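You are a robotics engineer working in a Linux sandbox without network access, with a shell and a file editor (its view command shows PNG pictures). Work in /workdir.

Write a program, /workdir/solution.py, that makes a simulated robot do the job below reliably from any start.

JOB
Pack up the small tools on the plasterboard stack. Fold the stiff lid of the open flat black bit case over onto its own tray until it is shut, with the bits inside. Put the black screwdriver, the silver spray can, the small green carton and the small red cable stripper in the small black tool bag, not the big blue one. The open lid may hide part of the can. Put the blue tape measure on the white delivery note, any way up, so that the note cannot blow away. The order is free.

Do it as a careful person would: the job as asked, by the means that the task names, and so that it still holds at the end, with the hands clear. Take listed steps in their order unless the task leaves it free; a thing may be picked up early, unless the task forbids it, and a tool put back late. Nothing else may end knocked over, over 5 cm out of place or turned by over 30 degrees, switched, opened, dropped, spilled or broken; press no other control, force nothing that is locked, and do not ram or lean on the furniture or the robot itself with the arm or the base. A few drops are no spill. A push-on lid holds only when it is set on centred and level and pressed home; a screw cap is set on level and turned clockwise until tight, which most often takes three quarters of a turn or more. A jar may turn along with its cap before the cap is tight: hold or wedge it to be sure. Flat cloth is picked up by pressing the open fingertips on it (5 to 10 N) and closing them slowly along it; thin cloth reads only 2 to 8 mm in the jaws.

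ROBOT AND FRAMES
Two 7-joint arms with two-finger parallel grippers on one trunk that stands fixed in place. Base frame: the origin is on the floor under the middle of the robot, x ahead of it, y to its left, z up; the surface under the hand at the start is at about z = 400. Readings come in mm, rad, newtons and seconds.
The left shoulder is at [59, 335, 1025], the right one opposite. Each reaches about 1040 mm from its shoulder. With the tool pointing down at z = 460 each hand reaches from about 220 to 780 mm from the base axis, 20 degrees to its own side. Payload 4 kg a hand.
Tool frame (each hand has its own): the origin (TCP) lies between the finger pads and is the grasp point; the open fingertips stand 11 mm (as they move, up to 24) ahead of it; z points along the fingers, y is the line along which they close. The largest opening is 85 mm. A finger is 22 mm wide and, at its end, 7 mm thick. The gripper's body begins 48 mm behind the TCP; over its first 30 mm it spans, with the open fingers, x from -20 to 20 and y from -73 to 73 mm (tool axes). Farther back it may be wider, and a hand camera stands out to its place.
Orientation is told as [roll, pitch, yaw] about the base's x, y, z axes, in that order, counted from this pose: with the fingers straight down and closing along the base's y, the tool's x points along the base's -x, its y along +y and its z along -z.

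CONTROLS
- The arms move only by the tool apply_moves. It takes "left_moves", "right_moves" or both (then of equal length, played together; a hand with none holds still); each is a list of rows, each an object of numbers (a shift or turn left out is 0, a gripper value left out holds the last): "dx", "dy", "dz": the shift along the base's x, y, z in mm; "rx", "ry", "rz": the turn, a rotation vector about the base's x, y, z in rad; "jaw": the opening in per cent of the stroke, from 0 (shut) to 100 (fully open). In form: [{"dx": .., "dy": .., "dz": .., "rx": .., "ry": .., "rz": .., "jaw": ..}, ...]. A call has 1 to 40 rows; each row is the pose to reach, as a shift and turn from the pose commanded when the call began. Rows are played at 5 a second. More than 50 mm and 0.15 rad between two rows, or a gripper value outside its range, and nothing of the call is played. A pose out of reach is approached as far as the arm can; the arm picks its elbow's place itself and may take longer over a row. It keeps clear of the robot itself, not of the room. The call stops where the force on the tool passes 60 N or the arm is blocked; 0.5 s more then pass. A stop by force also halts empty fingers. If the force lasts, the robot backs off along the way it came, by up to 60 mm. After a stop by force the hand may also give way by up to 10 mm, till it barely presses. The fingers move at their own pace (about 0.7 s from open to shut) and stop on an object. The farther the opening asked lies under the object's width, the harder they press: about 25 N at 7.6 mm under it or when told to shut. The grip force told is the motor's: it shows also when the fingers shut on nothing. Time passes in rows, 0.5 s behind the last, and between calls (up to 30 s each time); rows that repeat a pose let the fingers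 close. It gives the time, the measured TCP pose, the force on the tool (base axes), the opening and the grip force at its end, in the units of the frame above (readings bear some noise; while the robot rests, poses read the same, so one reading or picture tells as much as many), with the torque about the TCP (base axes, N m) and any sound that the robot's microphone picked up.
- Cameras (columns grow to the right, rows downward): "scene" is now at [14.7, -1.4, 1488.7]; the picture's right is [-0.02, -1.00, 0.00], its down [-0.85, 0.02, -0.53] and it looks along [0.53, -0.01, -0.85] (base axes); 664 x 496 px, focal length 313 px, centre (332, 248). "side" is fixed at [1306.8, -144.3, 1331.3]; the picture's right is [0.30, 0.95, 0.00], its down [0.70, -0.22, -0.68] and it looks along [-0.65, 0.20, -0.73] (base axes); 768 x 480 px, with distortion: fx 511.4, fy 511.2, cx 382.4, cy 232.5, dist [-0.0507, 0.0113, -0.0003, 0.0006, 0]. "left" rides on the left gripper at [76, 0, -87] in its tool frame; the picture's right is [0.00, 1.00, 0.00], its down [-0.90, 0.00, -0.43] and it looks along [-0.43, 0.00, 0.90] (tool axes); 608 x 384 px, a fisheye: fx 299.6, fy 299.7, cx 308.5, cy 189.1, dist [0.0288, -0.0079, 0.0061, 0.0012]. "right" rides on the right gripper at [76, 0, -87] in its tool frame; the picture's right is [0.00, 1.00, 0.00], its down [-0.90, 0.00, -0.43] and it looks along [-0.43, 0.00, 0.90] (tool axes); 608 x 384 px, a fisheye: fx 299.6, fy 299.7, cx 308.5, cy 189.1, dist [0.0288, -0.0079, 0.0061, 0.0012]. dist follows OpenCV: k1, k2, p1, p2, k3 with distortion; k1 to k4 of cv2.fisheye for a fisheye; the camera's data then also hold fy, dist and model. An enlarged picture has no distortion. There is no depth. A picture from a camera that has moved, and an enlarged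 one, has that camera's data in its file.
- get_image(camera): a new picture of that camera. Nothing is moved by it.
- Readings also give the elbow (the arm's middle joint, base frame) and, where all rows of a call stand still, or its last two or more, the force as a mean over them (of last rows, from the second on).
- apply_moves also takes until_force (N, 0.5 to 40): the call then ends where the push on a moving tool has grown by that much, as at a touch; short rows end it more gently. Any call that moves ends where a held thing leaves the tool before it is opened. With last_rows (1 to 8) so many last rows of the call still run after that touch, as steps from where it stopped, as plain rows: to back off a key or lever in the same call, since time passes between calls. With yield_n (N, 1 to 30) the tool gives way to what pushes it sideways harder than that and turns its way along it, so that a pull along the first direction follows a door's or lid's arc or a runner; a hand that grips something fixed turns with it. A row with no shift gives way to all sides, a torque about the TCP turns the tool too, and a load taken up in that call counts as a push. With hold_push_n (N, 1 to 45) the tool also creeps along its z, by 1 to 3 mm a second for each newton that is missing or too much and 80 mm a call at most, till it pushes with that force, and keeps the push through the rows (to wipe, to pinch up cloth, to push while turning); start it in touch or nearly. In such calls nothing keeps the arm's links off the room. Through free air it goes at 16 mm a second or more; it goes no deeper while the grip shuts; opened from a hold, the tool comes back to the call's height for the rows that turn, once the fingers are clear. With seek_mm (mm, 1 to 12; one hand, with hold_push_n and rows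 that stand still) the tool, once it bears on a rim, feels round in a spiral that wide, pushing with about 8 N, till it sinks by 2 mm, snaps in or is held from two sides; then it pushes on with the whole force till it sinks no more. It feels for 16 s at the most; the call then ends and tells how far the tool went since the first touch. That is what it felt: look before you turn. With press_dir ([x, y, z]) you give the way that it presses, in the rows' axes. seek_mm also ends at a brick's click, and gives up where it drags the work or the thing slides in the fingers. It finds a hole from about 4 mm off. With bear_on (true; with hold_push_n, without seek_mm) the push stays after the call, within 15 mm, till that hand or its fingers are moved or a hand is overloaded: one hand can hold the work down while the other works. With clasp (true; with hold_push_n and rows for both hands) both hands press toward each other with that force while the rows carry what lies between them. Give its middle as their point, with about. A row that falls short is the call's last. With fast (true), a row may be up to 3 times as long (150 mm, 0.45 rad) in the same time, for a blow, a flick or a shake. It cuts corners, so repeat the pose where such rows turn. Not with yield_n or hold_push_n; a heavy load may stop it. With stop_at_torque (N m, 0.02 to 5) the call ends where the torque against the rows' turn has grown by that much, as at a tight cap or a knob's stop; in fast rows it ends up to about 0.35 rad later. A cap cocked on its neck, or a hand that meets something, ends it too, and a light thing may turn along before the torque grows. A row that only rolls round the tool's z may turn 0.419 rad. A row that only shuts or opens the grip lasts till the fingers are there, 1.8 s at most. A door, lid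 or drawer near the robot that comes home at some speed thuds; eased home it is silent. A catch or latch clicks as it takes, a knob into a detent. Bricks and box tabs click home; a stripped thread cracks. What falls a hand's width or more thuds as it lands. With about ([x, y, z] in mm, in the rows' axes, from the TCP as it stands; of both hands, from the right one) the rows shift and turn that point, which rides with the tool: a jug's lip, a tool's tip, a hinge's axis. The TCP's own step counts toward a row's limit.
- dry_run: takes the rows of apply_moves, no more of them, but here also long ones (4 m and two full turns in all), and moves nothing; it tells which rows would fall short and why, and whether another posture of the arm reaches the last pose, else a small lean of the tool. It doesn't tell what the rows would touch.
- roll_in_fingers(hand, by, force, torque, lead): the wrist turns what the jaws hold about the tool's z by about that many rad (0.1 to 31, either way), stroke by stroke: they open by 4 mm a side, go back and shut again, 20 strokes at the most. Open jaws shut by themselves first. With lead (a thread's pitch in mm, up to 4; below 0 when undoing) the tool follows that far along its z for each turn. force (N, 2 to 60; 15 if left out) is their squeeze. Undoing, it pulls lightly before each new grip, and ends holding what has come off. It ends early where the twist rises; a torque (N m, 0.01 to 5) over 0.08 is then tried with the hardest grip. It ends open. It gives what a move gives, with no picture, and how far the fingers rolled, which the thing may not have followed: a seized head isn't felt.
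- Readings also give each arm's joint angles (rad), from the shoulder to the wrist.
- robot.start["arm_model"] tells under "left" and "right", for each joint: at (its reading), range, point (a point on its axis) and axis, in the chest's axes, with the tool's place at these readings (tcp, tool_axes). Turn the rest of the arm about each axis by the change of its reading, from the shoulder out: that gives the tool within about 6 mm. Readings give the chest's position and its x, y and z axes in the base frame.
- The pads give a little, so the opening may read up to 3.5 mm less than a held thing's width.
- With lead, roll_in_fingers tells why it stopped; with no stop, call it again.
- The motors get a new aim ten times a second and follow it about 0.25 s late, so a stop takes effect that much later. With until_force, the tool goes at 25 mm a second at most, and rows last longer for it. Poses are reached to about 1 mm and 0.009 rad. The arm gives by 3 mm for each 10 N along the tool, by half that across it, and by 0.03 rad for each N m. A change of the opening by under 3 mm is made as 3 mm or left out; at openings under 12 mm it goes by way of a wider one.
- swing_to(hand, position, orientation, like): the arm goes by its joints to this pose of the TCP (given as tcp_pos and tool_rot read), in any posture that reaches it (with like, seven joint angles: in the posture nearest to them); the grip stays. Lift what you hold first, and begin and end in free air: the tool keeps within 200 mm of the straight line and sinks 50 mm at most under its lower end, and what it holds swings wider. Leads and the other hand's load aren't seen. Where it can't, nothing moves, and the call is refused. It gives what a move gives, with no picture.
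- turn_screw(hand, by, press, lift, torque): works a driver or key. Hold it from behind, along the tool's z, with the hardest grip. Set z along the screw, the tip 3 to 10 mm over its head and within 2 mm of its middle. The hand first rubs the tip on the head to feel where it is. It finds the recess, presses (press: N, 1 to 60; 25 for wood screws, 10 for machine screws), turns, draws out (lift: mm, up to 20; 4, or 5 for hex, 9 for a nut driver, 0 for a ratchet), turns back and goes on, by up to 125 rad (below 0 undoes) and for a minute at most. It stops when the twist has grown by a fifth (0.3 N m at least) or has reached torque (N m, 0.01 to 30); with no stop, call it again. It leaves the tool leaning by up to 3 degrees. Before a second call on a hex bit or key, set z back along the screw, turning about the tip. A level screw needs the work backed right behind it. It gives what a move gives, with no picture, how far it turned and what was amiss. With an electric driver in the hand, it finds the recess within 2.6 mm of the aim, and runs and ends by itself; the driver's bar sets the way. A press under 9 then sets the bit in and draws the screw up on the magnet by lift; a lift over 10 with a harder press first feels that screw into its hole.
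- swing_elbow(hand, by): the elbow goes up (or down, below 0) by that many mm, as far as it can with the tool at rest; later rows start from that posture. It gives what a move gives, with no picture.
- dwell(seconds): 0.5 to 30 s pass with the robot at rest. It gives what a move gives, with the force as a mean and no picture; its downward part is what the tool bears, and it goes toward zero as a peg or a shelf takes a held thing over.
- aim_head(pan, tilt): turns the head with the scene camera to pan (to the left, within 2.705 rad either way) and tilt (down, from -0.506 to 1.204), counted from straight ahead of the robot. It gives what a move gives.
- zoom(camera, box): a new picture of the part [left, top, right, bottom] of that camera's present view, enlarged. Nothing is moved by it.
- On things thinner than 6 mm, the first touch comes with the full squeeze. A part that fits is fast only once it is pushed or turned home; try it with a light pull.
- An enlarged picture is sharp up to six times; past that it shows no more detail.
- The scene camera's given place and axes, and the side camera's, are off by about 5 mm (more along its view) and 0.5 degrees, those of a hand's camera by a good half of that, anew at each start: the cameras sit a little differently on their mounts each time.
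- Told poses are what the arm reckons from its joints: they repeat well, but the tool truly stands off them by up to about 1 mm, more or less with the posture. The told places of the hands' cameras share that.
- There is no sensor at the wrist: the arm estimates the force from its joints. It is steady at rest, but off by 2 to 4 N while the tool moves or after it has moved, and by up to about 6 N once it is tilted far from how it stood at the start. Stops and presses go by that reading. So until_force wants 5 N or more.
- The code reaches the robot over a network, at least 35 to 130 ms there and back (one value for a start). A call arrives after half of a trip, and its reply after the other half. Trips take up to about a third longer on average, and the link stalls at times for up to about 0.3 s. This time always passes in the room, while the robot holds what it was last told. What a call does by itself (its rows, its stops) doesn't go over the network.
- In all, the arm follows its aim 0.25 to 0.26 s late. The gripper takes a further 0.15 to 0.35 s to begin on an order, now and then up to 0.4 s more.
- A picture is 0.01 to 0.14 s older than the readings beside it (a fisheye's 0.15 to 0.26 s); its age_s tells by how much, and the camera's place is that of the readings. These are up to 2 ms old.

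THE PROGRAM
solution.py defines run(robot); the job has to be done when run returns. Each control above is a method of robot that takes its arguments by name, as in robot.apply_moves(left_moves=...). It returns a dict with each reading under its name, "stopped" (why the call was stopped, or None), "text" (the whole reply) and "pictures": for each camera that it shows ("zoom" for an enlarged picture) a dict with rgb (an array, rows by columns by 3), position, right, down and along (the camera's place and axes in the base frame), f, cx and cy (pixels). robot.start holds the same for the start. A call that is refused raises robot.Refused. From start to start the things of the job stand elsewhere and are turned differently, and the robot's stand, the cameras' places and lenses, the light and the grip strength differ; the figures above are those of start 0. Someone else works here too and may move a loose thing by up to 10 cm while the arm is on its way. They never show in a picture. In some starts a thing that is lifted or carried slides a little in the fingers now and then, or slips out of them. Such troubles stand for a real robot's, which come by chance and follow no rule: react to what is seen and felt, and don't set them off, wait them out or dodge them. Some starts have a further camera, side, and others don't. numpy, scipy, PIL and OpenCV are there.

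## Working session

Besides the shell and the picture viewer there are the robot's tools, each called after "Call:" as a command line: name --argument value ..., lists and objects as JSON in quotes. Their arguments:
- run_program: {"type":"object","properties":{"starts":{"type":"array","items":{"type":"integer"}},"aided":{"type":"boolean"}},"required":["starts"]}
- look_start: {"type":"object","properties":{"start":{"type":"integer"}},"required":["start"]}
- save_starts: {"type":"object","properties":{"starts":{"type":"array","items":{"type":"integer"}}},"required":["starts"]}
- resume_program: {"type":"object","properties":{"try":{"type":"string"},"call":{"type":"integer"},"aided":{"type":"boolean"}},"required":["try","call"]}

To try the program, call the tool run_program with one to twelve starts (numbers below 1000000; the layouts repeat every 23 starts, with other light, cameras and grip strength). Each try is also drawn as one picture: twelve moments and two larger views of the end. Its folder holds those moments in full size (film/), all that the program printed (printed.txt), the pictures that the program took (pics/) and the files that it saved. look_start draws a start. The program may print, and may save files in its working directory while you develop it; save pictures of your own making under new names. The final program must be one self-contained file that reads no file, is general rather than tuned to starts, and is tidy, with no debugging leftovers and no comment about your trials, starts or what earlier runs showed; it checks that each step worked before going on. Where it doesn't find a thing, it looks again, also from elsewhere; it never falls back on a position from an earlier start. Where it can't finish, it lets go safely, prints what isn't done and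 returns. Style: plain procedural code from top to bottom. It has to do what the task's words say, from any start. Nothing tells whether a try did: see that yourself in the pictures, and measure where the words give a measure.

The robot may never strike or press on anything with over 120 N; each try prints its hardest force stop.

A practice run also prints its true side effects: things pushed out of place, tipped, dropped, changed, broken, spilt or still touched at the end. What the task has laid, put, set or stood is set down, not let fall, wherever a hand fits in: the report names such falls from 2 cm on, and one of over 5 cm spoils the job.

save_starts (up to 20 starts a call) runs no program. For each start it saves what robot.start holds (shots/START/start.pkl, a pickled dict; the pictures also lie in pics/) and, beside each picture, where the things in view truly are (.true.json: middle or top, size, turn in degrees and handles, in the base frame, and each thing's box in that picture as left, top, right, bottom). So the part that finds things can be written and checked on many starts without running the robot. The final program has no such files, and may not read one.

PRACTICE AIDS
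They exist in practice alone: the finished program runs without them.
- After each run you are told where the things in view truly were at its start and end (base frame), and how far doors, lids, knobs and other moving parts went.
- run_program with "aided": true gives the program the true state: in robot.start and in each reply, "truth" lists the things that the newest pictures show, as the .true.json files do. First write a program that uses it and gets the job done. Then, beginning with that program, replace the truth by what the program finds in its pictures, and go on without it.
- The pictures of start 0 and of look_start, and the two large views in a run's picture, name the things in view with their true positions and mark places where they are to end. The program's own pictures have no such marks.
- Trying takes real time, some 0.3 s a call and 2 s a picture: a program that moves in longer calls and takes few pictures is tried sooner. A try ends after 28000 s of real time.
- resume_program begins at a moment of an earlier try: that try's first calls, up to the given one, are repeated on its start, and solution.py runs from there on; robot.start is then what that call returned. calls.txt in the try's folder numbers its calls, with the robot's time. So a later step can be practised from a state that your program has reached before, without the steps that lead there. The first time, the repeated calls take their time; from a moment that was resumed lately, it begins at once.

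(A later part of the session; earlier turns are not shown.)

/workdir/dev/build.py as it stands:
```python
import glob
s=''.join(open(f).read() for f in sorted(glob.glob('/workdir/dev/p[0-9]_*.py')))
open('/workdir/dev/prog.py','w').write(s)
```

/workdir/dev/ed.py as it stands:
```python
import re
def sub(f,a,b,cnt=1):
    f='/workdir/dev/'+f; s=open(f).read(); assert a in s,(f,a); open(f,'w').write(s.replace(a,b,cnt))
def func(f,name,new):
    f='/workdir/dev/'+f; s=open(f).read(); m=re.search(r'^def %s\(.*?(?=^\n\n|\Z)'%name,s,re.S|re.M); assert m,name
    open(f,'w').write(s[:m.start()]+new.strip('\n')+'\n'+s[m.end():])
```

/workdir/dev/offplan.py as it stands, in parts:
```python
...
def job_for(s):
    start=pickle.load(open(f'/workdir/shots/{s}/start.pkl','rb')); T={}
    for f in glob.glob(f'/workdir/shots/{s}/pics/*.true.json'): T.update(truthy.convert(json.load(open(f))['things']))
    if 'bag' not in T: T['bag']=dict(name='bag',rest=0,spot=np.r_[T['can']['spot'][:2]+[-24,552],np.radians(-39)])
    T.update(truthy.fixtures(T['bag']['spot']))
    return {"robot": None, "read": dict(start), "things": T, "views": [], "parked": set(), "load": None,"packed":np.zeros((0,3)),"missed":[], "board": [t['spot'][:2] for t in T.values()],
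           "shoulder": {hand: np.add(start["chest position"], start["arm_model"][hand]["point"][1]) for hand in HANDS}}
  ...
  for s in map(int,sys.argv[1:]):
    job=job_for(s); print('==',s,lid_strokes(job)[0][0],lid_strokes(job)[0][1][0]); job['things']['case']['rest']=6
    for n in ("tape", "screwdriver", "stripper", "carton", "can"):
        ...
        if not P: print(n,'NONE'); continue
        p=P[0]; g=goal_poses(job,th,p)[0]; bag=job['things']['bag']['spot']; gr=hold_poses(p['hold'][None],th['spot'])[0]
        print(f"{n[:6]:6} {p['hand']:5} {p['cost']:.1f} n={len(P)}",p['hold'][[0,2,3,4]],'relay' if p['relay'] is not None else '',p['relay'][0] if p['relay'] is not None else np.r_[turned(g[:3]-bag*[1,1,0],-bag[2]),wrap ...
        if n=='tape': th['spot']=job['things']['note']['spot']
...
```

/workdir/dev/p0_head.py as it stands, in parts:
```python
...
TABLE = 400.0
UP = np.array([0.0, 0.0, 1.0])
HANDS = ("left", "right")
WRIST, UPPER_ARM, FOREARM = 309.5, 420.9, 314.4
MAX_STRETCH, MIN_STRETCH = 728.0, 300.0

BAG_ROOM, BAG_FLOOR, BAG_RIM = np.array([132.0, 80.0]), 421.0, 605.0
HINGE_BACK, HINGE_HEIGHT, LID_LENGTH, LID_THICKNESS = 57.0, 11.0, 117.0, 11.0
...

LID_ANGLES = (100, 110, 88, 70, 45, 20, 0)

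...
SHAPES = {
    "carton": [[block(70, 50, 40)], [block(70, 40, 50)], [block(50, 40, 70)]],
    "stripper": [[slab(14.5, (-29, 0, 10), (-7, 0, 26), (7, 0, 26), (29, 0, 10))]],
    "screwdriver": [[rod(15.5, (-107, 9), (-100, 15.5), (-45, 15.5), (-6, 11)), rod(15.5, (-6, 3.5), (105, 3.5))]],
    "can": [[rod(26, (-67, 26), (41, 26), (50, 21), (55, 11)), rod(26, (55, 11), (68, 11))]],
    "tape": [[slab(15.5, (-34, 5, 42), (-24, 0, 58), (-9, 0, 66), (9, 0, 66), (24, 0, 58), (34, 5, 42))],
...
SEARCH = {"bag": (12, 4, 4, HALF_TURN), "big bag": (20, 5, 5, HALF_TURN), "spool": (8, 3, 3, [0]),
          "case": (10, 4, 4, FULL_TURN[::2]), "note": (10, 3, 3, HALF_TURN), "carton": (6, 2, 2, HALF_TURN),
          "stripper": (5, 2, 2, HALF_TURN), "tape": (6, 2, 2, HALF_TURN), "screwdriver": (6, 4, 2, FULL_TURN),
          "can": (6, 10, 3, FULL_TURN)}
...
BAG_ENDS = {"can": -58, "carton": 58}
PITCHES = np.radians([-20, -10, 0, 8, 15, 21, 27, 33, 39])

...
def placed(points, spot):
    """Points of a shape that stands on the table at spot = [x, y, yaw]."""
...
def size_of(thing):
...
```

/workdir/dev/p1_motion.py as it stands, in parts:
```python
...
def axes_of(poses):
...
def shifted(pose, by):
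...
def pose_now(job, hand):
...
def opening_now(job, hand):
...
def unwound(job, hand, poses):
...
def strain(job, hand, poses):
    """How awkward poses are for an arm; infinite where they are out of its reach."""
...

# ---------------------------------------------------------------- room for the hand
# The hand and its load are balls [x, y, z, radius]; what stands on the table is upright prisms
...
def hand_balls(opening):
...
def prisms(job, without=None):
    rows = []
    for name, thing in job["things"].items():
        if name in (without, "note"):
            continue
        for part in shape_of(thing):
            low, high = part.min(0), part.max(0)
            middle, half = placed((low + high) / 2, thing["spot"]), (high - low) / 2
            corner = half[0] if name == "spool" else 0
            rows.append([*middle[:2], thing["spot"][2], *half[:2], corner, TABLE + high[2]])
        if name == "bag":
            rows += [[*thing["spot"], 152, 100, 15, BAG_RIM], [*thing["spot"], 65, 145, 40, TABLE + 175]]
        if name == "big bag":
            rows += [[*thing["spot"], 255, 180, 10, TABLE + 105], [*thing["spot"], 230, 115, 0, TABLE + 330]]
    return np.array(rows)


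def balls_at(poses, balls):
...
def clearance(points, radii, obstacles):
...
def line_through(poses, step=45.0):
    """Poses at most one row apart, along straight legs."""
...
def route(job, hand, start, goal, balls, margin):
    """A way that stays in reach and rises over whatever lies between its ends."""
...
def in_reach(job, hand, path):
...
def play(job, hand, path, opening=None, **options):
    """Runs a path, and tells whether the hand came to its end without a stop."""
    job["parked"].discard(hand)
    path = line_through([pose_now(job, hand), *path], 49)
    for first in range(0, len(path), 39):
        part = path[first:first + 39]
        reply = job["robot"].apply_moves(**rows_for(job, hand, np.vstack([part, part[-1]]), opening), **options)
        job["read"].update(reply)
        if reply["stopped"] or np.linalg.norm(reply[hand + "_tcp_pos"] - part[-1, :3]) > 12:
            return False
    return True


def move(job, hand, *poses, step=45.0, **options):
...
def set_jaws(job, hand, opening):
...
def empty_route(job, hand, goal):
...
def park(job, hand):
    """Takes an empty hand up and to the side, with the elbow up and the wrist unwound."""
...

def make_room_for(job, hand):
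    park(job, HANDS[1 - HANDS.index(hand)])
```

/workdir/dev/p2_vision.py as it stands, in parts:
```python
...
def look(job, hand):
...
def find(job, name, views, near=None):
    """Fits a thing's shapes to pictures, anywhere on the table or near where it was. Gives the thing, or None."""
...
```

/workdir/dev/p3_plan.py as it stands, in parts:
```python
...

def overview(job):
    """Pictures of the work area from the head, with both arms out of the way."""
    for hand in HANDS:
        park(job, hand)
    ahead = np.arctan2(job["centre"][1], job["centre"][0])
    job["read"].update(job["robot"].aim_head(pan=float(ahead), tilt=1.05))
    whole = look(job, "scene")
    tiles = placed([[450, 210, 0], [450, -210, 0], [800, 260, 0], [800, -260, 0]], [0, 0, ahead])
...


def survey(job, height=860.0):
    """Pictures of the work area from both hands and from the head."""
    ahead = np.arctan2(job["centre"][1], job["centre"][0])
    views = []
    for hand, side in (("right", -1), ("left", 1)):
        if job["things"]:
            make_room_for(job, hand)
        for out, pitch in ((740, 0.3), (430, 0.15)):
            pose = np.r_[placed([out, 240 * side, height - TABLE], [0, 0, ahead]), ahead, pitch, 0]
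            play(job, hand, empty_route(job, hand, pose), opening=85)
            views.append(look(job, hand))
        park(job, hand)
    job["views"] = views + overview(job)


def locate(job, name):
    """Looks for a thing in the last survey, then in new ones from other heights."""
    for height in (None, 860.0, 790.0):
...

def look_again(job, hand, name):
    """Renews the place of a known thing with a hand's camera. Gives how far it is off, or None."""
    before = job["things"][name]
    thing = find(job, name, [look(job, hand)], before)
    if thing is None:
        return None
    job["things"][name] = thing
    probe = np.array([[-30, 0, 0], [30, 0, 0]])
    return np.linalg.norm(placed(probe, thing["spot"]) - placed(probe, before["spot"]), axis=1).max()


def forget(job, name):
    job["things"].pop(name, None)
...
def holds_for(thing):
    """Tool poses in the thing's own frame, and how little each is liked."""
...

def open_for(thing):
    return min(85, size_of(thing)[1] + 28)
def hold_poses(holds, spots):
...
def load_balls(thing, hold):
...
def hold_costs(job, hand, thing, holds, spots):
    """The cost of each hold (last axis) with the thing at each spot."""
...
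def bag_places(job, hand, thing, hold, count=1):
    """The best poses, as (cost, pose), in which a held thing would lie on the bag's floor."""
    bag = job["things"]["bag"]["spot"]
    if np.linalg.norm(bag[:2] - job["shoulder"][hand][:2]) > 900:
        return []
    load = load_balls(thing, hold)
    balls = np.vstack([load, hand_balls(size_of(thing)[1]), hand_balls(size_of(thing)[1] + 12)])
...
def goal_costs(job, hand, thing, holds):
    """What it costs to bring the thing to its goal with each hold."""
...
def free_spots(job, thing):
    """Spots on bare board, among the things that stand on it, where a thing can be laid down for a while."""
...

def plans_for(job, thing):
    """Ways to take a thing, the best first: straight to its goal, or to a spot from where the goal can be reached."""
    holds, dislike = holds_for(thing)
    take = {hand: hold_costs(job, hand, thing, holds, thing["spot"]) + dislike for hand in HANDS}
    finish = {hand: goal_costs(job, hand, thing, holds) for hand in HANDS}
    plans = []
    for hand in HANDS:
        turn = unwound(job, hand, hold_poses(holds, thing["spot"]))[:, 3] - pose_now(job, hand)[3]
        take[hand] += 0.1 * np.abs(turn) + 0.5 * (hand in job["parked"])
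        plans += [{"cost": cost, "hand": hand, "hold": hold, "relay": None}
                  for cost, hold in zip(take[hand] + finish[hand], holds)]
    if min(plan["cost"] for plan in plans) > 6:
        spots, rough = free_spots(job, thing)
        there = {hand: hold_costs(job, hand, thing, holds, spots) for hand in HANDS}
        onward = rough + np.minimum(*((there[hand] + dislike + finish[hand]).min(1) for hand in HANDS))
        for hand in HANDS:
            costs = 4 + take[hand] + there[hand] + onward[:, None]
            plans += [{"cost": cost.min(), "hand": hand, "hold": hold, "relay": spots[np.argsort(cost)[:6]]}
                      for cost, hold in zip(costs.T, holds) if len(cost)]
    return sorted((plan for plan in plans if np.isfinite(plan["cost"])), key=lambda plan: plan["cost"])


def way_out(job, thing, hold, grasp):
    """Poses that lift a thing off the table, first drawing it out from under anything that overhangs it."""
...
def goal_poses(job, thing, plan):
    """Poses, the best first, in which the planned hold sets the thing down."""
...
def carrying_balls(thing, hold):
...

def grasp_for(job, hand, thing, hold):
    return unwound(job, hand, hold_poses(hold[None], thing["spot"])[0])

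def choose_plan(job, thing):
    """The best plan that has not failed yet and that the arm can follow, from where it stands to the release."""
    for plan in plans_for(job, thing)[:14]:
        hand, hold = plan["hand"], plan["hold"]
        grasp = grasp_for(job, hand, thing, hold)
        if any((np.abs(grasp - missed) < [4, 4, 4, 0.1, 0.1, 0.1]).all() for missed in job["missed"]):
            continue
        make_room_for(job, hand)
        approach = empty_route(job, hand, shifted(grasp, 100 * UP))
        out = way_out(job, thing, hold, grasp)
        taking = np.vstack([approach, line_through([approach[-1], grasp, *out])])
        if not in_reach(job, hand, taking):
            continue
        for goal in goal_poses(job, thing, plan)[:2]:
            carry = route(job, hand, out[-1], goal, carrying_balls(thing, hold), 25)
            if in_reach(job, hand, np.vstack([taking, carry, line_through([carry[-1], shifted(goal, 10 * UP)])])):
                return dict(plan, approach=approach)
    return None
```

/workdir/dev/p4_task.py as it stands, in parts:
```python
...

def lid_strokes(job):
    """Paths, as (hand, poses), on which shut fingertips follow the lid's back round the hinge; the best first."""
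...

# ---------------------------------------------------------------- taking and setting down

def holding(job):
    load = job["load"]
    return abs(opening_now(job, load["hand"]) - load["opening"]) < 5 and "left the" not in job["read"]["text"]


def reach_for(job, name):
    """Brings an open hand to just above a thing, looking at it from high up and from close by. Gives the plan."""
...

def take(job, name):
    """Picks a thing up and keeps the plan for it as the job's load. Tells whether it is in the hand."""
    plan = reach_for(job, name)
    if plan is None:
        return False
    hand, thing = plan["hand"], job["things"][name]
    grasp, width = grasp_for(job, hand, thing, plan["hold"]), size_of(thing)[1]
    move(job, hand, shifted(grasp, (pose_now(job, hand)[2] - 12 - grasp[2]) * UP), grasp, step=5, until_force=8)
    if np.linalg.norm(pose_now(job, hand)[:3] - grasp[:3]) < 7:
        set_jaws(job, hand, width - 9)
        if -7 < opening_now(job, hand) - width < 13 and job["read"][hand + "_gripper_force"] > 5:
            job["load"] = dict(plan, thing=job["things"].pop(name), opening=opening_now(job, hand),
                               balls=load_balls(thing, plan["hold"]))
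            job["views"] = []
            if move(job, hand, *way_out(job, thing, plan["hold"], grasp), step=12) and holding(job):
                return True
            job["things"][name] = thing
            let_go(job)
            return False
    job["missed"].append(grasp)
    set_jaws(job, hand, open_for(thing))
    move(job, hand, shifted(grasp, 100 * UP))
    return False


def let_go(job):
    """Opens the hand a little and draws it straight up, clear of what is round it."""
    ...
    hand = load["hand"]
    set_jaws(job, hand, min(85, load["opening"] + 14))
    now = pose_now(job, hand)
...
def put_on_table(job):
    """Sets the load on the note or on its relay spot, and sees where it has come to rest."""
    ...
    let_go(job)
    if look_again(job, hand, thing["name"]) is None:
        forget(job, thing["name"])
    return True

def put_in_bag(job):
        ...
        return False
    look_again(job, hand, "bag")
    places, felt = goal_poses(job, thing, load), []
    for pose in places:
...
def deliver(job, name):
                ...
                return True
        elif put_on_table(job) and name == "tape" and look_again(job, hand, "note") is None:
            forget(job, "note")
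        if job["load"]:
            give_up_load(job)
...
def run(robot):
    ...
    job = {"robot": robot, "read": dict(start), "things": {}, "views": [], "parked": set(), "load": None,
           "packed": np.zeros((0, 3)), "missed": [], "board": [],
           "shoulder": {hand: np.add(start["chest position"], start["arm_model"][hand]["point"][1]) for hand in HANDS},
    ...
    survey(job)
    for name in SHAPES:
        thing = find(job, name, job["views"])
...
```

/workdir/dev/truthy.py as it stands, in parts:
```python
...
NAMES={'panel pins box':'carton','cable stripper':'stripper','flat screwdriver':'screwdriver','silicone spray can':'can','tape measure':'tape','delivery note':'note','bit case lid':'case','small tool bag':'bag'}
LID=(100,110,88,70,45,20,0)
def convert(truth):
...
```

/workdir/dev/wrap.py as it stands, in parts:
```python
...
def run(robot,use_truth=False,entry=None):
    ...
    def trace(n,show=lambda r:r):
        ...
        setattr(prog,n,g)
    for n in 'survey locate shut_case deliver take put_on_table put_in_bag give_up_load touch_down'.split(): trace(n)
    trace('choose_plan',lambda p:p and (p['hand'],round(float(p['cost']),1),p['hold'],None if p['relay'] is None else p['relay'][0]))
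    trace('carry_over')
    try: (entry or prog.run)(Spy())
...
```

View /workdir/view/sheet.png

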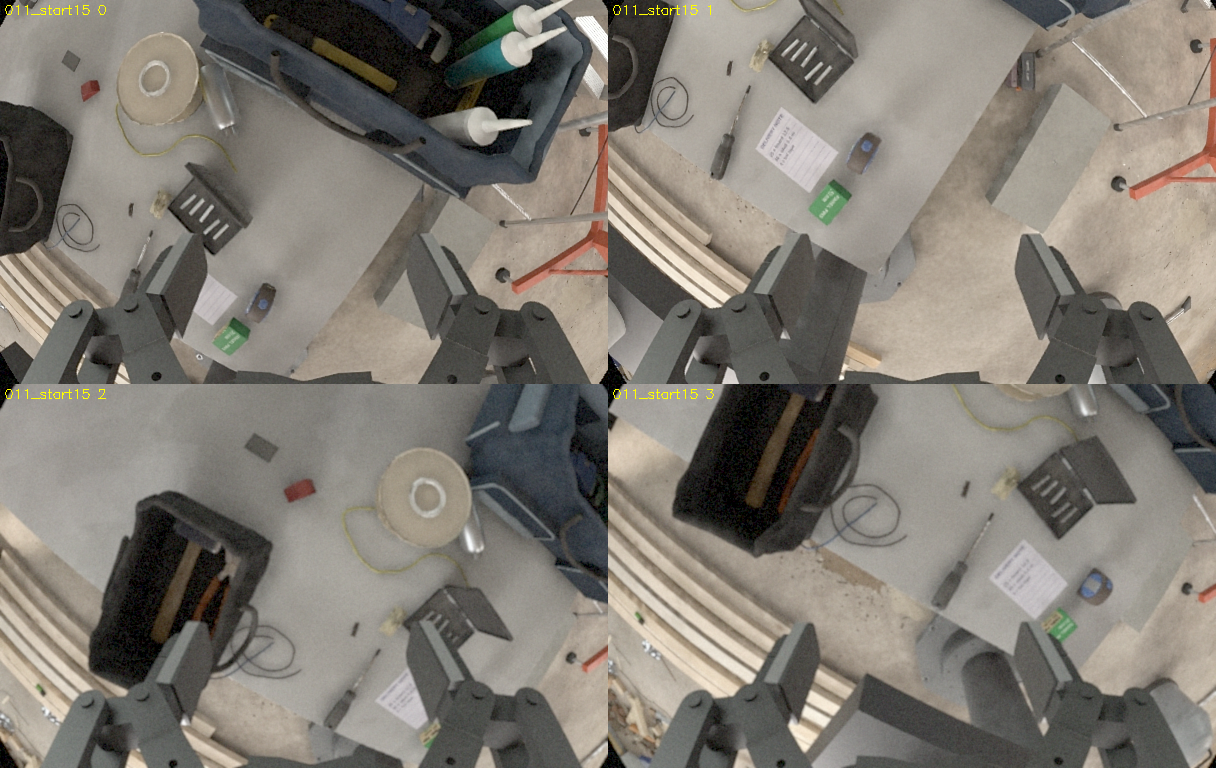

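```bash
cd /workdir/dev; mkdir -p old; cp p[0-4]_*.py old/; cat > e1.py <<'E'
from ed import *
sub('p0_head.py','PITCHES = np.radians([-20, -10, 0, 8, 15, 21, 27, 33, 39])','PITCHES, LEANS = np.radians([-20, -10, 0, 8, 15, 21, 27, 33, 39]), np.radians([0, -10, 10, -20, 20])')
sub('p0_head.py','LID_ANGLES = (100, 110, 88, 70, 45, 20, 0)','LID_ANGLES = (100, 112, 86, 65, 42, 20, 0)')
sub('truthy.py','LID=(100,110,88,70,45,20,0)','LID=(100,112,86,65,42,20,0)')
sub('p1_motion.py','''[*thing["spot"], 65, 145, 40, TABLE + 175]]''','''[*thing["spot"], 65, 155, 40, TABLE + 175]]''')
sub('p1_motion.py','''rows += [[*thing["spot"], 255, 180, 10, TABLE + 105], [*thing["spot"], 230, 115, 0, TABLE + 330]]''',
 '''rows += [[*thing["spot"], 255, 178, 10, TABLE + 107], [*thing["spot"], 120, 200, 45, TABLE + 200],
                     [*thing["spot"], 235, 115, 0, TABLE + 330]]''')
sub('p1_motion.py','''        job["read"].update(reply)
        if reply["stopped"]''','''        job["read"].update(reply)
        job["heard"] += reply["text"]
        if reply["stopped"]''')
s=open('p3_plan.py').read()
a=s.index('def overview'); b=s.index('def locate')
s=s[:a]+'''def survey(job, height=860.0):
    """Pictures of the work area from both hands."""
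    ahead = np.arctan2(job["centre"][1], job["centre"][0])
    job["views"] = []
    for hand, side in (("right", -1), ("left", 1)):
        if job["things"]:
            make_room_for(job, hand)
        for out, aside in ((480, 200), (620, 130), (790, 240)):
            pose = np.r_[placed([out, aside * side, height - TABLE], [0, 0, ahead]), ahead, 0.35, 0]
            play(job, hand, empty_route(job, hand, pose), opening=85)
            job["views"].append(look(job, hand))
        park(job, hand)


'''+s[b:]
open('p3_plan.py','w').write(s)
sub('p3_plan.py','''def open_for(thing):''','''def leaning(thing, holds, lean):
    """The holds with the hand leant to one side and raised to match; the thing lines up with the pads as they shut."""
    return holds + [0, 0, max(open_for(thing) / 2 * abs(lean) - 3, 0), 0, 0, lean]


def open_for(thing):''')
func('p3_plan.py','plans_for','''
def plans_for(job, thing):
    """Ways to take a thing, the best first: straight to its goal, or to a spot from where the goal can be reached."""
    holds, dislike = holds_for(thing)
    finish = {hand: goal_costs(job, hand, thing, holds) for hand in HANDS}
    takes = []
    for hand, lean in itertools.product(HANDS, LEANS):
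        leant = leaning(thing, holds, lean)
        grasps = unwound(job, hand, hold_poses(leant, thing["spot"]))
        costs = hold_costs(job, hand, thing, leant, thing["spot"]) + dislike + 6 * abs(lean) + effort(job, hand, grasps)
        takes += [(i, costs[i], {"hand": hand, "hold": holds[i], "grasp": grasps[i]}) for i in np.flatnonzero(costs < np.inf)]
    plans = [dict(take, cost=cost + finish[take["hand"]][i], relay=None) for i, cost, take in takes]
    if takes and min(plan["cost"] for plan in plans) > 6:
        spots, rough = free_spots(job, thing)
        there = {hand: hold_costs(job, hand, thing, holds, spots) for hand in HANDS}
        onward = 4 + rough + np.minimum(*((there[hand] + dislike + finish[hand]).min(1) for hand in HANDS))
        for i, cost, take in takes:
            costs = cost + there[take["hand"]][:, i] + onward
            plans.append(dict(take, cost=costs.min(initial=np.inf), relay=spots[np.argsort(costs)[:6]]))
    return sorted((plan for plan in plans if plan["cost"] < np.inf), key=lambda plan: plan["cost"])
''')
sub('p1_motion.py','''# ---------------------------------------------------------------- room for the hand''','''def effort(job, hand, poses):
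    """A small price on changing hands and on turning the wrist, so that a plan once begun is kept."""
    return 0.1 * np.abs(poses[..., 3] - pose_now(job, hand)[3]) + 0.5 * (hand in job["parked"])


# ---------------------------------------------------------------- room for the hand''')
s=open('p3_plan.py').read()
a=s.index('def grasp_for')
s=s[:a]+'''def choose_plan(job, thing):
    """The best plan that has not failed yet and that the arm can follow, from where it stands to the release."""
    for plan in plans_for(job, thing)[:24]:
        hand, hold, grasp = plan["hand"], plan["hold"], plan["grasp"]
        if any((np.abs(grasp - missed) < [4, 4, 4, 0.1, 0.1, 0.1]).all() for missed in job["missed"]):
            continue
        make_room_for(job, hand)
        approach = empty_route(job, hand, shifted(grasp, 100 * UP))
        out = way_out(job, thing, hold, grasp)
        taking = np.vstack([approach, line_through([approach[-1], grasp, *out])])
        if not in_reach(job, hand, taking):
            continue
        for goal in goal_poses(job, thing, plan)[:2]:
            carry = route(job, hand, out[-1], goal, carrying_balls(thing, hold), 25)
            if in_reach(job, hand, np.vstack([taking, carry, line_through([carry[-1], shifted(goal, 10 * UP)])])):
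                close = np.r_[grasp[:2], TABLE + size_of(thing)[2] + 30, grasp[3:]]
                return dict(plan, approach=approach, close=close, opening=open_for(thing))
    return None


def lid_points(case, angles, radius, off):
    """Points that ride with the lid, so far from its hinge and so far off its inner side."""
    return placed(np.c_[radius * np.cos(angles) - off * np.sin(angles) - HINGE_BACK, 0 * angles,
                        radius * np.sin(angles) + off * np.cos(angles) + HINGE_HEIGHT], case["spot"])


def lid_folds(case):
    """Paths on which the jaws hold the lid's edge and turn with it. They bear on the hinge, so that the tray stays put."""
    for end, side, pitch in itertools.product((42, 54), (-1, 1), np.radians([-30, -15, 0, 15, 30])):
        angles = np.radians(np.linspace(LID_ANGLES[case["rest"]], end, 16))
        radii = LID_LENGTH - 8 - np.minimum(np.arange(16), 2)
        turns = np.c_[np.full((16, 2), [case["spot"][2] + side * np.pi / 2, pitch]), side * (np.pi / 2 - angles)]
        yield np.c_[lid_points(case, angles, radii, LID_THICKNESS / 2), turns], end / 6 - 7 + 3 * pitch ** 2, 55


def lid_pushes(case):
    """Paths on which shut fingertips follow the lid's back round the hinge."""
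    angles = np.radians(np.arange(max(LID_ANGLES[case["rest"]], 42) + 16, 5, -4))
    tips = lid_points(case, angles, 96, LID_THICKNESS + 11)
    leans = np.radians([-24, -12, 0, 12, 24])
    for turn, pitch, roll in itertools.product((0, np.pi), leans, leans):
        pose = np.r_[0, 0, 0, case["spot"][2] + turn, pitch, roll]
        yield pose + np.c_[tips - 14 * axes_of(pose)[:, 2], 0 * tips], 6 * (pitch ** 2 + roll ** 2), 0


def choose_lid_plan(job, case):
    """The best path that an arm can follow: a fold in the jaws while the lid stands up, else a push."""
    ways = [(path, cost + 20, opening) for path, cost, opening in lid_pushes(case)]
    if LID_ANGLES[case["rest"]] > 60:
        ways += lid_folds(case)
    plans = []
    for hand, (path, cost, opening) in itertools.product(HANDS, ways):
        path, balls = path + unwound(job, hand, path[0]) - path[0], hand_balls(opening)
        gap = clearance(balls_at(path, balls), balls[:, 3], prisms(job, "case")).min()
        cost += strain(job, hand, path).max() + max(25 - gap, 0) ** 2 / 50 + effort(job, hand, path[0])
        close = shifted(path[0], -55 * axes_of(path[0])[:, 2] if opening else 40 * UP)
        plans.append({"cost": cost, "hand": hand, "path": path, "close": close, "fold": opening > 0, "opening": opening or 85})
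    for plan in sorted((plan for plan in plans if plan["cost"] < np.inf), key=lambda plan: plan["cost"])[:24]:
        make_room_for(job, plan["hand"])
        approach = empty_route(job, plan["hand"], shifted(plan["close"], 60 * UP))
        if in_reach(job, plan["hand"], np.vstack([approach, plan["close"], plan["path"]])):
            return dict(plan, approach=approach)
    return None


def reach_for(job, name):
    """Brings an open hand to just short of a thing, looking at it from high up and from close by. Gives the plan."""
    off, looked_closely = np.inf, False
    for _ in range(8):
        thing = job["things"][name]
        plan = choose_lid_plan(job, thing) if name == "case" else choose_plan(job, thing)
        if plan is None:
            if len(job["parked"]) == 2:
                break
            park_both(job)
            continue
        hand, hover = plan["hand"], plan["approach"][-1]
        away = hover - pose_now(job, hand)
        there = off < 25 and np.linalg.norm(away[:3]) < 40 and np.linalg.norm(away[3:]) < 0.45
        if there:
            move(job, hand, hover, plan["close"], opening=plan["opening"])
            if looked_closely and off < 8 or look_again(job, hand, name) < 8:
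                job["things"][name] = thing
                return plan
            job["things"][name] = thing
            move(job, hand, hover, opening=85)
        else:
            play(job, hand, plan["approach"], opening=85)
        off, looked_closely = look_again(job, hand, name), there
        if name not in job["things"]:
            break
    forget(job, name)
    return None


'''
open('p3_plan.py','w').write(s)
func('p3_plan.py','look_again','''
def look_again(job, hand, name):
    """Renews the place of a known thing with a hand's camera, or drops it if it is not seen. Gives how far it was off."""
    before = job["things"].pop(name)
    thing = find(job, name, [look(job, hand)], before)
    if thing is None:
        return np.inf
    job["things"][name] = thing
    probe = np.array([[-30, 0, 0], [30, 0, 0]])
    off = np.linalg.norm(placed(probe, thing["spot"]) - placed(probe, before["spot"]), axis=1).max()
    return off + 10 * (thing["rest"] != before["rest"])
''')
sub('p1_motion.py','''def make_room_for(job, hand):''','''def park_both(job):
    for hand in HANDS:
        park(job, hand)


def make_room_for(job, hand):''')
s=open('p4_task.py').read()
a=s.index('def lid_strokes'); b=s.index('# ---------------------------------------------------------------- taking and setting')
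s=s[:a]+'''def fold_lid(job, hand, path):
    """Takes the lid by its edge, turns it past half way and lets it go."""
    if move(job, hand, path[0], step=5, until_force=8):
        set_jaws(job, hand, 0)
        if opening_now(job, hand) > 1.5:
            play(job, hand, path[1:], until_force=30)
        set_jaws(job, hand, 34)
    now = pose_now(job, hand)
    clear = shifted(now, -55 * axes_of(now)[:, 2])
    move(job, hand, clear, np.r_[clear[:2], max(clear[2], TABLE + 220), path[0, 3:]], step=25)


def press_lid(job, hand, path):
    """Pushes the lid down and presses it, harder if need be, until its catch is heard."""
    job["heard"] = ""
    set_jaws(job, hand, 0)
    if move(job, hand, path[0], step=5, until_force=8) and play(job, hand, path[1:], until_force=30):
        for force in (20, 30, 40):
            if "click" not in job["heard"]:
                move(job, hand, shifted(path[-1], -34 * UP), step=2.5, until_force=force)
    move(job, hand, np.r_[pose_now(job, hand)[:2], TABLE + 200, path[-1, 3:]])
    return "click" in job["heard"]


def shut_case(job):
    """Folds the lid over and presses it home; it counts as shut once it has clicked and is seen to lie flat."""
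    clicked = False
    for _ in range(6):
        if "case" not in job["things"] and not locate(job, "case"):
            return False
        if clicked and LID_ANGLES[job["things"]["case"]["rest"]] == 0:
            return True
        plan = reach_for(job, "case")
        if plan is None:
            continue
        if plan["fold"]:
            fold_lid(job, plan["hand"], plan["path"])
        else:
            clicked = press_lid(job, plan["hand"], plan["path"])
        set_jaws(job, plan["hand"], 85)
        job["views"] = []
        look_again(job, plan["hand"], "case")
    return False


'''+s[b:]
a=s.index('def reach_for'); b=s.index('def take')
s=s[:a]+s[b:]
open('p4_task.py','w').write(s)
func('p4_task.py','holding','''
def holding(job):
    """Whether the jaws are still kept apart by the load."""
    load = job["load"]
    return opening_now(job, load["hand"]) > size_of(load["thing"])[1] - SQUEEZE + 1.5 and "left the" not in job["heard"]
''')
sub('p0_head.py','MAX_STRETCH, MIN_STRETCH = 728.0, 300.0\n','MAX_STRETCH, MIN_STRETCH = 728.0, 300.0\nSQUEEZE = 10.0\n')
func('p4_task.py','take','''
def take(job, name):
    """Picks a thing up and keeps the plan for it as the job's load. Tells whether it is in the hand."""
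    plan = reach_for(job, name)
    if plan is None:
        return False
    hand, grasp, thing = plan["hand"], plan["grasp"], job["things"][name]
    width = size_of(thing)[1]
    job["views"], job["heard"] = [], ""
    move(job, hand, grasp, step=5, until_force=8)
    if np.linalg.norm(pose_now(job, hand)[:3] - grasp[:3]) < 7:
        set_jaws(job, hand, width - SQUEEZE)
        if -7 < opening_now(job, hand) - width < 14 and job["read"][hand + "_gripper_force"] > 5:
            job["load"] = dict(plan, thing=job["things"].pop(name), balls=load_balls(thing, plan["hold"]))
            if move(job, hand, *way_out(job, thing, plan["hold"], grasp), step=12) and holding(job):
                return True
            job["things"][name] = thing
            if holding(job):
                move(job, hand, grasp, step=5, until_force=8)
            let_go(job)
            return False
    job["missed"].append(grasp)
    set_jaws(job, hand, open_for(thing))
    move(job, hand, shifted(grasp, 100 * UP))
    return False
''')
sub('p4_task.py','set_jaws(job, hand, min(85, load["opening"] + 14))','set_jaws(job, hand, max(opening_now(job, hand), size_of(load["thing"])[1] - 2) + 14)')
sub('p4_task.py','''    if look_again(job, hand, thing["name"]) is None:
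        forget(job, thing["name"])
''','''    look_again(job, hand, thing["name"])
''')
sub('p4_task.py','''    look_again(job, hand, "bag")
''','''    bag = job["things"]["bag"]
    if look_again(job, hand, "bag") == np.inf:
        job["things"]["bag"] = bag
''')
sub('p4_task.py','''        elif put_on_table(job) and name == "tape" and look_again(job, hand, "note") is None:
            forget(job, "note")
''','''        elif put_on_table(job) and name == "tape":
            look_again(job, hand, "note")
''')
sub('p4_task.py','''"missed": [], "board": [],''','''"missed": [], "board": [], "heard": "",''')
sub('p4_task.py','for name in SHAPES:','for name in SEARCH:')
sub('p4_task.py','''    for hand in HANDS:
        park(job, hand)
    for name, complaint''','''    park_both(job)
    for name, complaint''')
sub('wrap.py',"survey locate shut_case","survey locate fold_lid press_lid shut_case")
sub('wrap.py',"    trace('carry_over')","    trace('choose_lid_plan',lambda p:p and (p['hand'],round(float(p['cost']),1),p['fold'],p['path'][0],p['path'][-1]))\n    trace('carry_over')")
sub('wrap.py',"p['hold'],None if","p['hold'][:5],p['grasp'][5].round(2),None if")
sub('offplan.py','"missed":[],','"missed":[],"heard":"",')
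E
python3 e1.py; python3 - <<'E'
import re
s=open('/workdir/dev/offplan.py').read()
s=s.replace("print('==',s,lid_strokes(job)[0][0],lid_strokes(job)[0][1][0]); job['things']['case']['rest']=6","""job['parked']={'left','right'}; import prog; prog.in_reach=lambda *a:True; p=choose_lid_plan(job,job['things']['case']); print('==',s,p['hand'],round(p['cost'],1),p['fold'],p['path'][0],p['path'][-1]); job['things']['case']['rest']=6""")
s=s.replace("gr=hold_poses(p['hold'][None],th['spot'])[0]","gr=p['grasp']").replace("p['hold'][[0,2,3,4]],","p['hold'][[0,2,3,4]],gr[5].round(2),")
open('/workdir/dev/offplan.py','w').write(s)
E
python3 build.py; python3 offplan.py 13 15 3
```

```text
== 13 right 0.9 True [ 682.16 -218.48  517.39    0.57    0.      0.17] [ 627.99 -134.21  486.68    0.57    0.     -0.84]
tape   right 4.2 n=28 [ 0.   53.72  0.    0.  ] 0.35  [ -16.39 -527.97  453.72   -0.72    0.      0.  ] [0. 0.] 0.1s
screwd left  1.2 n=170 [-53.62  27.03   0.     0.14] 0.0  [-50.    20.   449.13   0.21   0.14   0.28] [0. 0.] 0.6s
stripp left  4.2 n=28 [ 6.28 27.21  0.    0.14] 0.35  [-40.    25.   449.02   0.     0.14   0.28] [0. 0.] 1.1s
carton left  3.5 n=32 [ 3.9  35.01  3.14  0.58] 0.35  [ 60.    20.   458.77   0.21   0.58   0.21] [0. 0.] 0.9s
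can    right 7.0 n=35 [28.09 32.06  3.14  0.47] 0.0 relay [598.   119.13   4.71] [-40.  -6.] 2.7s
== 15 left 2.0 True [586.8  277.9  517.39   1.36  -0.52   0.17] [488.85 298.89 486.68   1.36  -0.52  -0.84]
tape   right 0.5 n=161 [ 0.   53.72  3.14  0.  ] 0.0  [ -17.29 -528.09  453.72    2.94    0.      0.  ] [0. 0.] 0.1s
screwd left  1.9 n=200 [-47.41  28.11   0.    -0.35] 0.0  [-50.   -15.   450.05   0.    -0.35  -0.21] [0. 0.] 0.6s
stripp left  0.8 n=106 [ 0.   25.9   3.14  0.  ] 0.0  [-60.   -25.   447.77   0.     0.    -0.28] [0. 0.] 1.0s
carton left  1.5 n=270 [-2.45 35.73  3.14 -0.35] 0.0  [ 60.   -10.   458.7   -3.14  -0.35   0.14] [0. 0.] 0.9s
can    left  3.1 n=71 [28.09 32.06  3.14  0.47] 0.0  [-20.    10.   455.2   -3.14   0.47  -0.14] [-24. -32.] 1.0s
== 3 right 1.0 True [ 717.16 -183.48  517.39    0.57    0.26    0.17] [662.99 -99.21 486.68   0.57   0.26  -0.84]
tape   right 0.6 n=68 [ 0.   53.72  3.14  0.  ] 0.0  [ -17.02 -527.2   453.72    2.41    0.      0.  ] [0. 0.] 0.1s
screwd left  2.6 n=51 [-55.29  27.8    0.     0.26] 0.0  [-40.    20.   449.86   0.21   0.26   0.28] [0. 0.] 0.6s
stripp left  1.9 n=62 [-5.11 28.32  0.    0.37] 0.0  [-30.    25.   450.09   0.21   0.37   0.28] [0. 0.] 0.9s
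carton left  6.4 n=598 [ 0.   36.16  0.    0.  ] 0.0 relay [629.    74.13   4.71] [0. 0.] 1.9s
can    right 8.2 n=15 [28.7  31.7   3.14  0.58] 0.0 relay [709.    74.13   3.14] [-59.  -9.] 2.2s
```

```bash
cd /workdir/dev; python3 - <<'E'
from ed import *
sub('p3_plan.py','''+ dislike + 6 * abs(lean) + effort(job, hand, grasps)''','''+ dislike + effort(job, hand, grasps)
        costs += abs(lean) * (6 if thing["name"] in ("can", "screwdriver") else 14)''')
E
python3 build.py
```

```text
(no output)
```

Call:
run_program --starts '[15,13,19,20]' --aided true

```text
start 15: the program ran to its end; ended at 328 s after 211 calls; force stops 0; side effects: none; picture: runs/012_start15/film.png
truly, at the start (base frame, mm): bit case lid middle [581.0, 279.0, 468.0], turned to 100.0 degrees (shut 0.0, open 110.0); flat screwdriver middle [296.0, 373.0, 415.0], turned 5.0 degrees; small tool bag top [302.0, 757.0, 421.0], turned 6.0 degrees; silicone spray can middle [709.0, 384.0, 426.0], turned -36.0 degrees; cable stripper middle [570.0, 691.0, 413.0], turned -35.0 degrees; panel pins box middle [297.0, 114.0, 420.0], turned 172.0 degrees; tape measure middle [416.0, 107.0, 433.0], turned 2.0 degrees; delivery note middle [340.0, 230.0, 400.0], its own corners [[281.0, 161.0, 400.0], [385.0, 151.0, 400.0], [399.0, 299.0, 400.0], [295.0, 309.0, 400.0]], 100% lying open; sheath scrap middle [408.0, 450.0, 403.0], turned 20.0 degrees
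truly, at the end (base frame, mm): bit case lid middle [506.0, 295.0, 419.0], turned to -0.0 degrees (shut 0.0, open 110.0); flat screwdriver middle [303.0, 753.0, 434.0], turned 2.0 degrees; silicone spray can middle [290.0, 818.0, 464.0], turned 100.0 degrees; cable stripper middle [344.0, 724.0, 453.0], turned 179.0 degrees; panel pins box middle [304.0, 705.0, 465.0], turned -5.0 degrees; tape measure middle [340.0, 229.0, 434.0], turned -5.0 degrees; delivery note middle [340.0, 230.0, 400.0], its own corners [[281.0, 162.0, 400.0], [385.0, 151.0, 400.0], [399.0, 299.0, 400.0], [295.0, 309.0, 400.0]], 100% lying open
truly, parts that move: bit case lid turns from 0 (shut) to 110 (open) degrees: 100 at the start, -0 to 101.1 on the way, -0 at the end

start 13: the program ran to its end; ended at 597 s after 322 calls; force stops 0; side effects: none; picture: runs/012_start13/film.png
truly, at the start (base frame, mm): bit case lid middle [679.0, -213.0, 468.0], turned to 100.0 degrees (shut 0.0, open 110.0); flat screwdriver middle [508.0, 94.0, 415.0], turned -144.0 degrees; small tool bag top [819.0, 322.0, 421.0], turned -39.0 degrees; silicone spray can middle [843.0, -230.0, 426.0], turned -81.0 degrees; cable stripper middle [740.0, 121.0, 413.0], turned -46.0 degrees; panel pins box middle [438.0, -316.0, 420.0], turned 54.0 degrees; tape measure middle [700.0, -370.0, 433.0], turned -136.0 degrees; delivery note middle [474.0, -78.0, 400.0], its own corners [[383.0, -84.0, 400.0], [450.0, -165.0, 400.0], [564.0, -71.0, 400.0], [498.0, 10.0, 400.0]], 100% lying open; coiled wire offcut middle [660.0, 223.0, 402.0]; sheath scrap middle [677.0, 30.0, 403.0], turned -25.0 degrees; blue wire offcut middle [648.0, 290.0, 409.0]
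truly, at the end (base frame, mm): bit case lid middle [640.0, -148.0, 419.0], turned to -0.0 degrees (shut 0.0, open 110.0); flat screwdriver middle [795.0, 303.0, 452.0], turned 168.0 degrees; small tool bag top [819.0, 322.0, 421.0], turned -39.0 degrees; silicone spray can middle [770.0, 341.0, 466.0], turned 74.0 degrees; cable stripper middle [830.0, 132.0, 413.0], turned -44.0 degrees; panel pins box middle [856.0, 235.0, 470.0], turned 8.0 degrees; tape measure middle [474.0, -77.0, 434.0], turned -51.0 degrees; delivery note middle [474.0, -78.0, 400.0], its own corners [[383.0, -84.0, 400.0], [450.0, -165.0, 400.0], [564.0, -71.0, 400.0], [498.0, 10.0, 400.0]], 100% lying open
truly, parts that move: bit case lid turns from 0 (shut) to 110 (open) degrees: 100 at the start, -0 to 101.5 on the way, -0 at the end
Not done: the cable stripper is not in the bag

start 19: the program ran to its end; ended at 558 s after 316 calls; force stops 0; side effects: none; picture: runs/012_start19/film.png
truly, at the start (base frame, mm): bit case lid middle [679.0, -143.0, 468.0], turned to 100.0 degrees (shut 0.0, open 110.0); flat screwdriver middle [566.0, 142.0, 415.0], turned -45.0 degrees; silicone spray can middle [843.0, -159.0, 426.0], turned -81.0 degrees; cable stripper middle [781.0, 122.0, 413.0], turned -25.0 degrees; panel pins box middle [426.0, -138.0, 420.0], turned 42.0 degrees; tape measure middle [677.0, -255.0, 433.0], turned 0.0 degrees; delivery note middle [474.0, -7.0, 400.0], its own corners [[383.0, -13.0, 400.0], [450.0, -94.0, 400.0], [564.0, 0.0, 400.0], [498.0, 81.0, 400.0]], 100% lying open
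truly, at the end (base frame, mm): bit case lid middle [641.0, -74.0, 419.0], turned to -0.0 degrees (shut 0.0, open 110.0); flat screwdriver middle [816.0, 379.0, 440.0], turned -47.0 degrees; silicone spray can middle [827.0, 396.0, 468.0], turned -137.0 degrees; cable stripper middle [892.0, 422.0, 436.0], turned -33.0 degrees; panel pins box middle [895.0, 396.0, 475.0], turned 140.0 degrees; tape measure middle [476.0, -7.0, 434.0], turned 9.0 degrees; delivery note middle [474.0, -7.0, 400.0], its own corners [[383.0, -13.0, 400.0], [450.0, -94.0, 400.0], [564.0, 0.0, 400.0], [498.0, 81.0, 400.0]], 100% lying open
truly, parts that move: bit case lid turns from 0 (shut) to 110 (open) degrees: 100 at the start, -0 to 101.3 on the way, -0 at the end

start 20: the program ran to its end; ended at 384 s after 228 calls; force stops 0; side effects: none; picture: runs/012_start20/film.png
truly, at the start (base frame, mm): bit case lid middle [679.0, -143.0, 468.0], turned to 100.0 degrees (shut 0.0, open 110.0); flat screwdriver middle [564.0, 169.0, 415.0], turned -55.0 degrees; small tool bag top [819.0, 393.0, 421.0], turned -39.0 degrees; silicone spray can middle [843.0, -159.0, 426.0], turned -81.0 degrees; cable stripper middle [696.0, 180.0, 413.0], turned -91.0 degrees; panel pins box middle [483.0, -344.0, 420.0], turned 65.0 degrees; tape measure middle [576.0, -368.0, 433.0], turned -142.0 degrees; delivery note middle [474.0, -7.0, 400.0], its own corners [[383.0, -13.0, 400.0], [450.0, -94.0, 400.0], [564.0, 0.0, 400.0], [498.0, 81.0, 400.0]], 100% lying open; sheath scrap middle [677.0, 101.0, 403.0], turned -25.0 degrees
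truly, at the end (base frame, mm): bit case lid middle [640.0, -75.0, 419.0], turned to -0.0 degrees (shut 0.0, open 110.0); flat screwdriver middle [815.0, 381.0, 451.0], turned -44.0 degrees; small tool bag top [819.0, 393.0, 421.0], turned -39.0 degrees; silicone spray can middle [800.0, 465.0, 474.0], turned -124.0 degrees; cable stripper middle [833.0, 475.0, 436.0], turned -34.0 degrees; panel pins box middle [889.0, 362.0, 475.0], turned 149.0 degrees; tape measure middle [474.0, -7.0, 433.0], turned -140.0 degrees; delivery note middle [473.0, -8.0, 400.0], its own corners [[382.0, -14.0, 400.0], [449.0, -95.0, 400.0], [563.0, -1.0, 400.0], [497.0, 80.0, 400.0]], 100% lying open
truly, parts that move: bit case lid turns from 0 (shut) to 110 (open) degrees: 100 at the start, -0 to 101.5 on the way, -0 at the end
```

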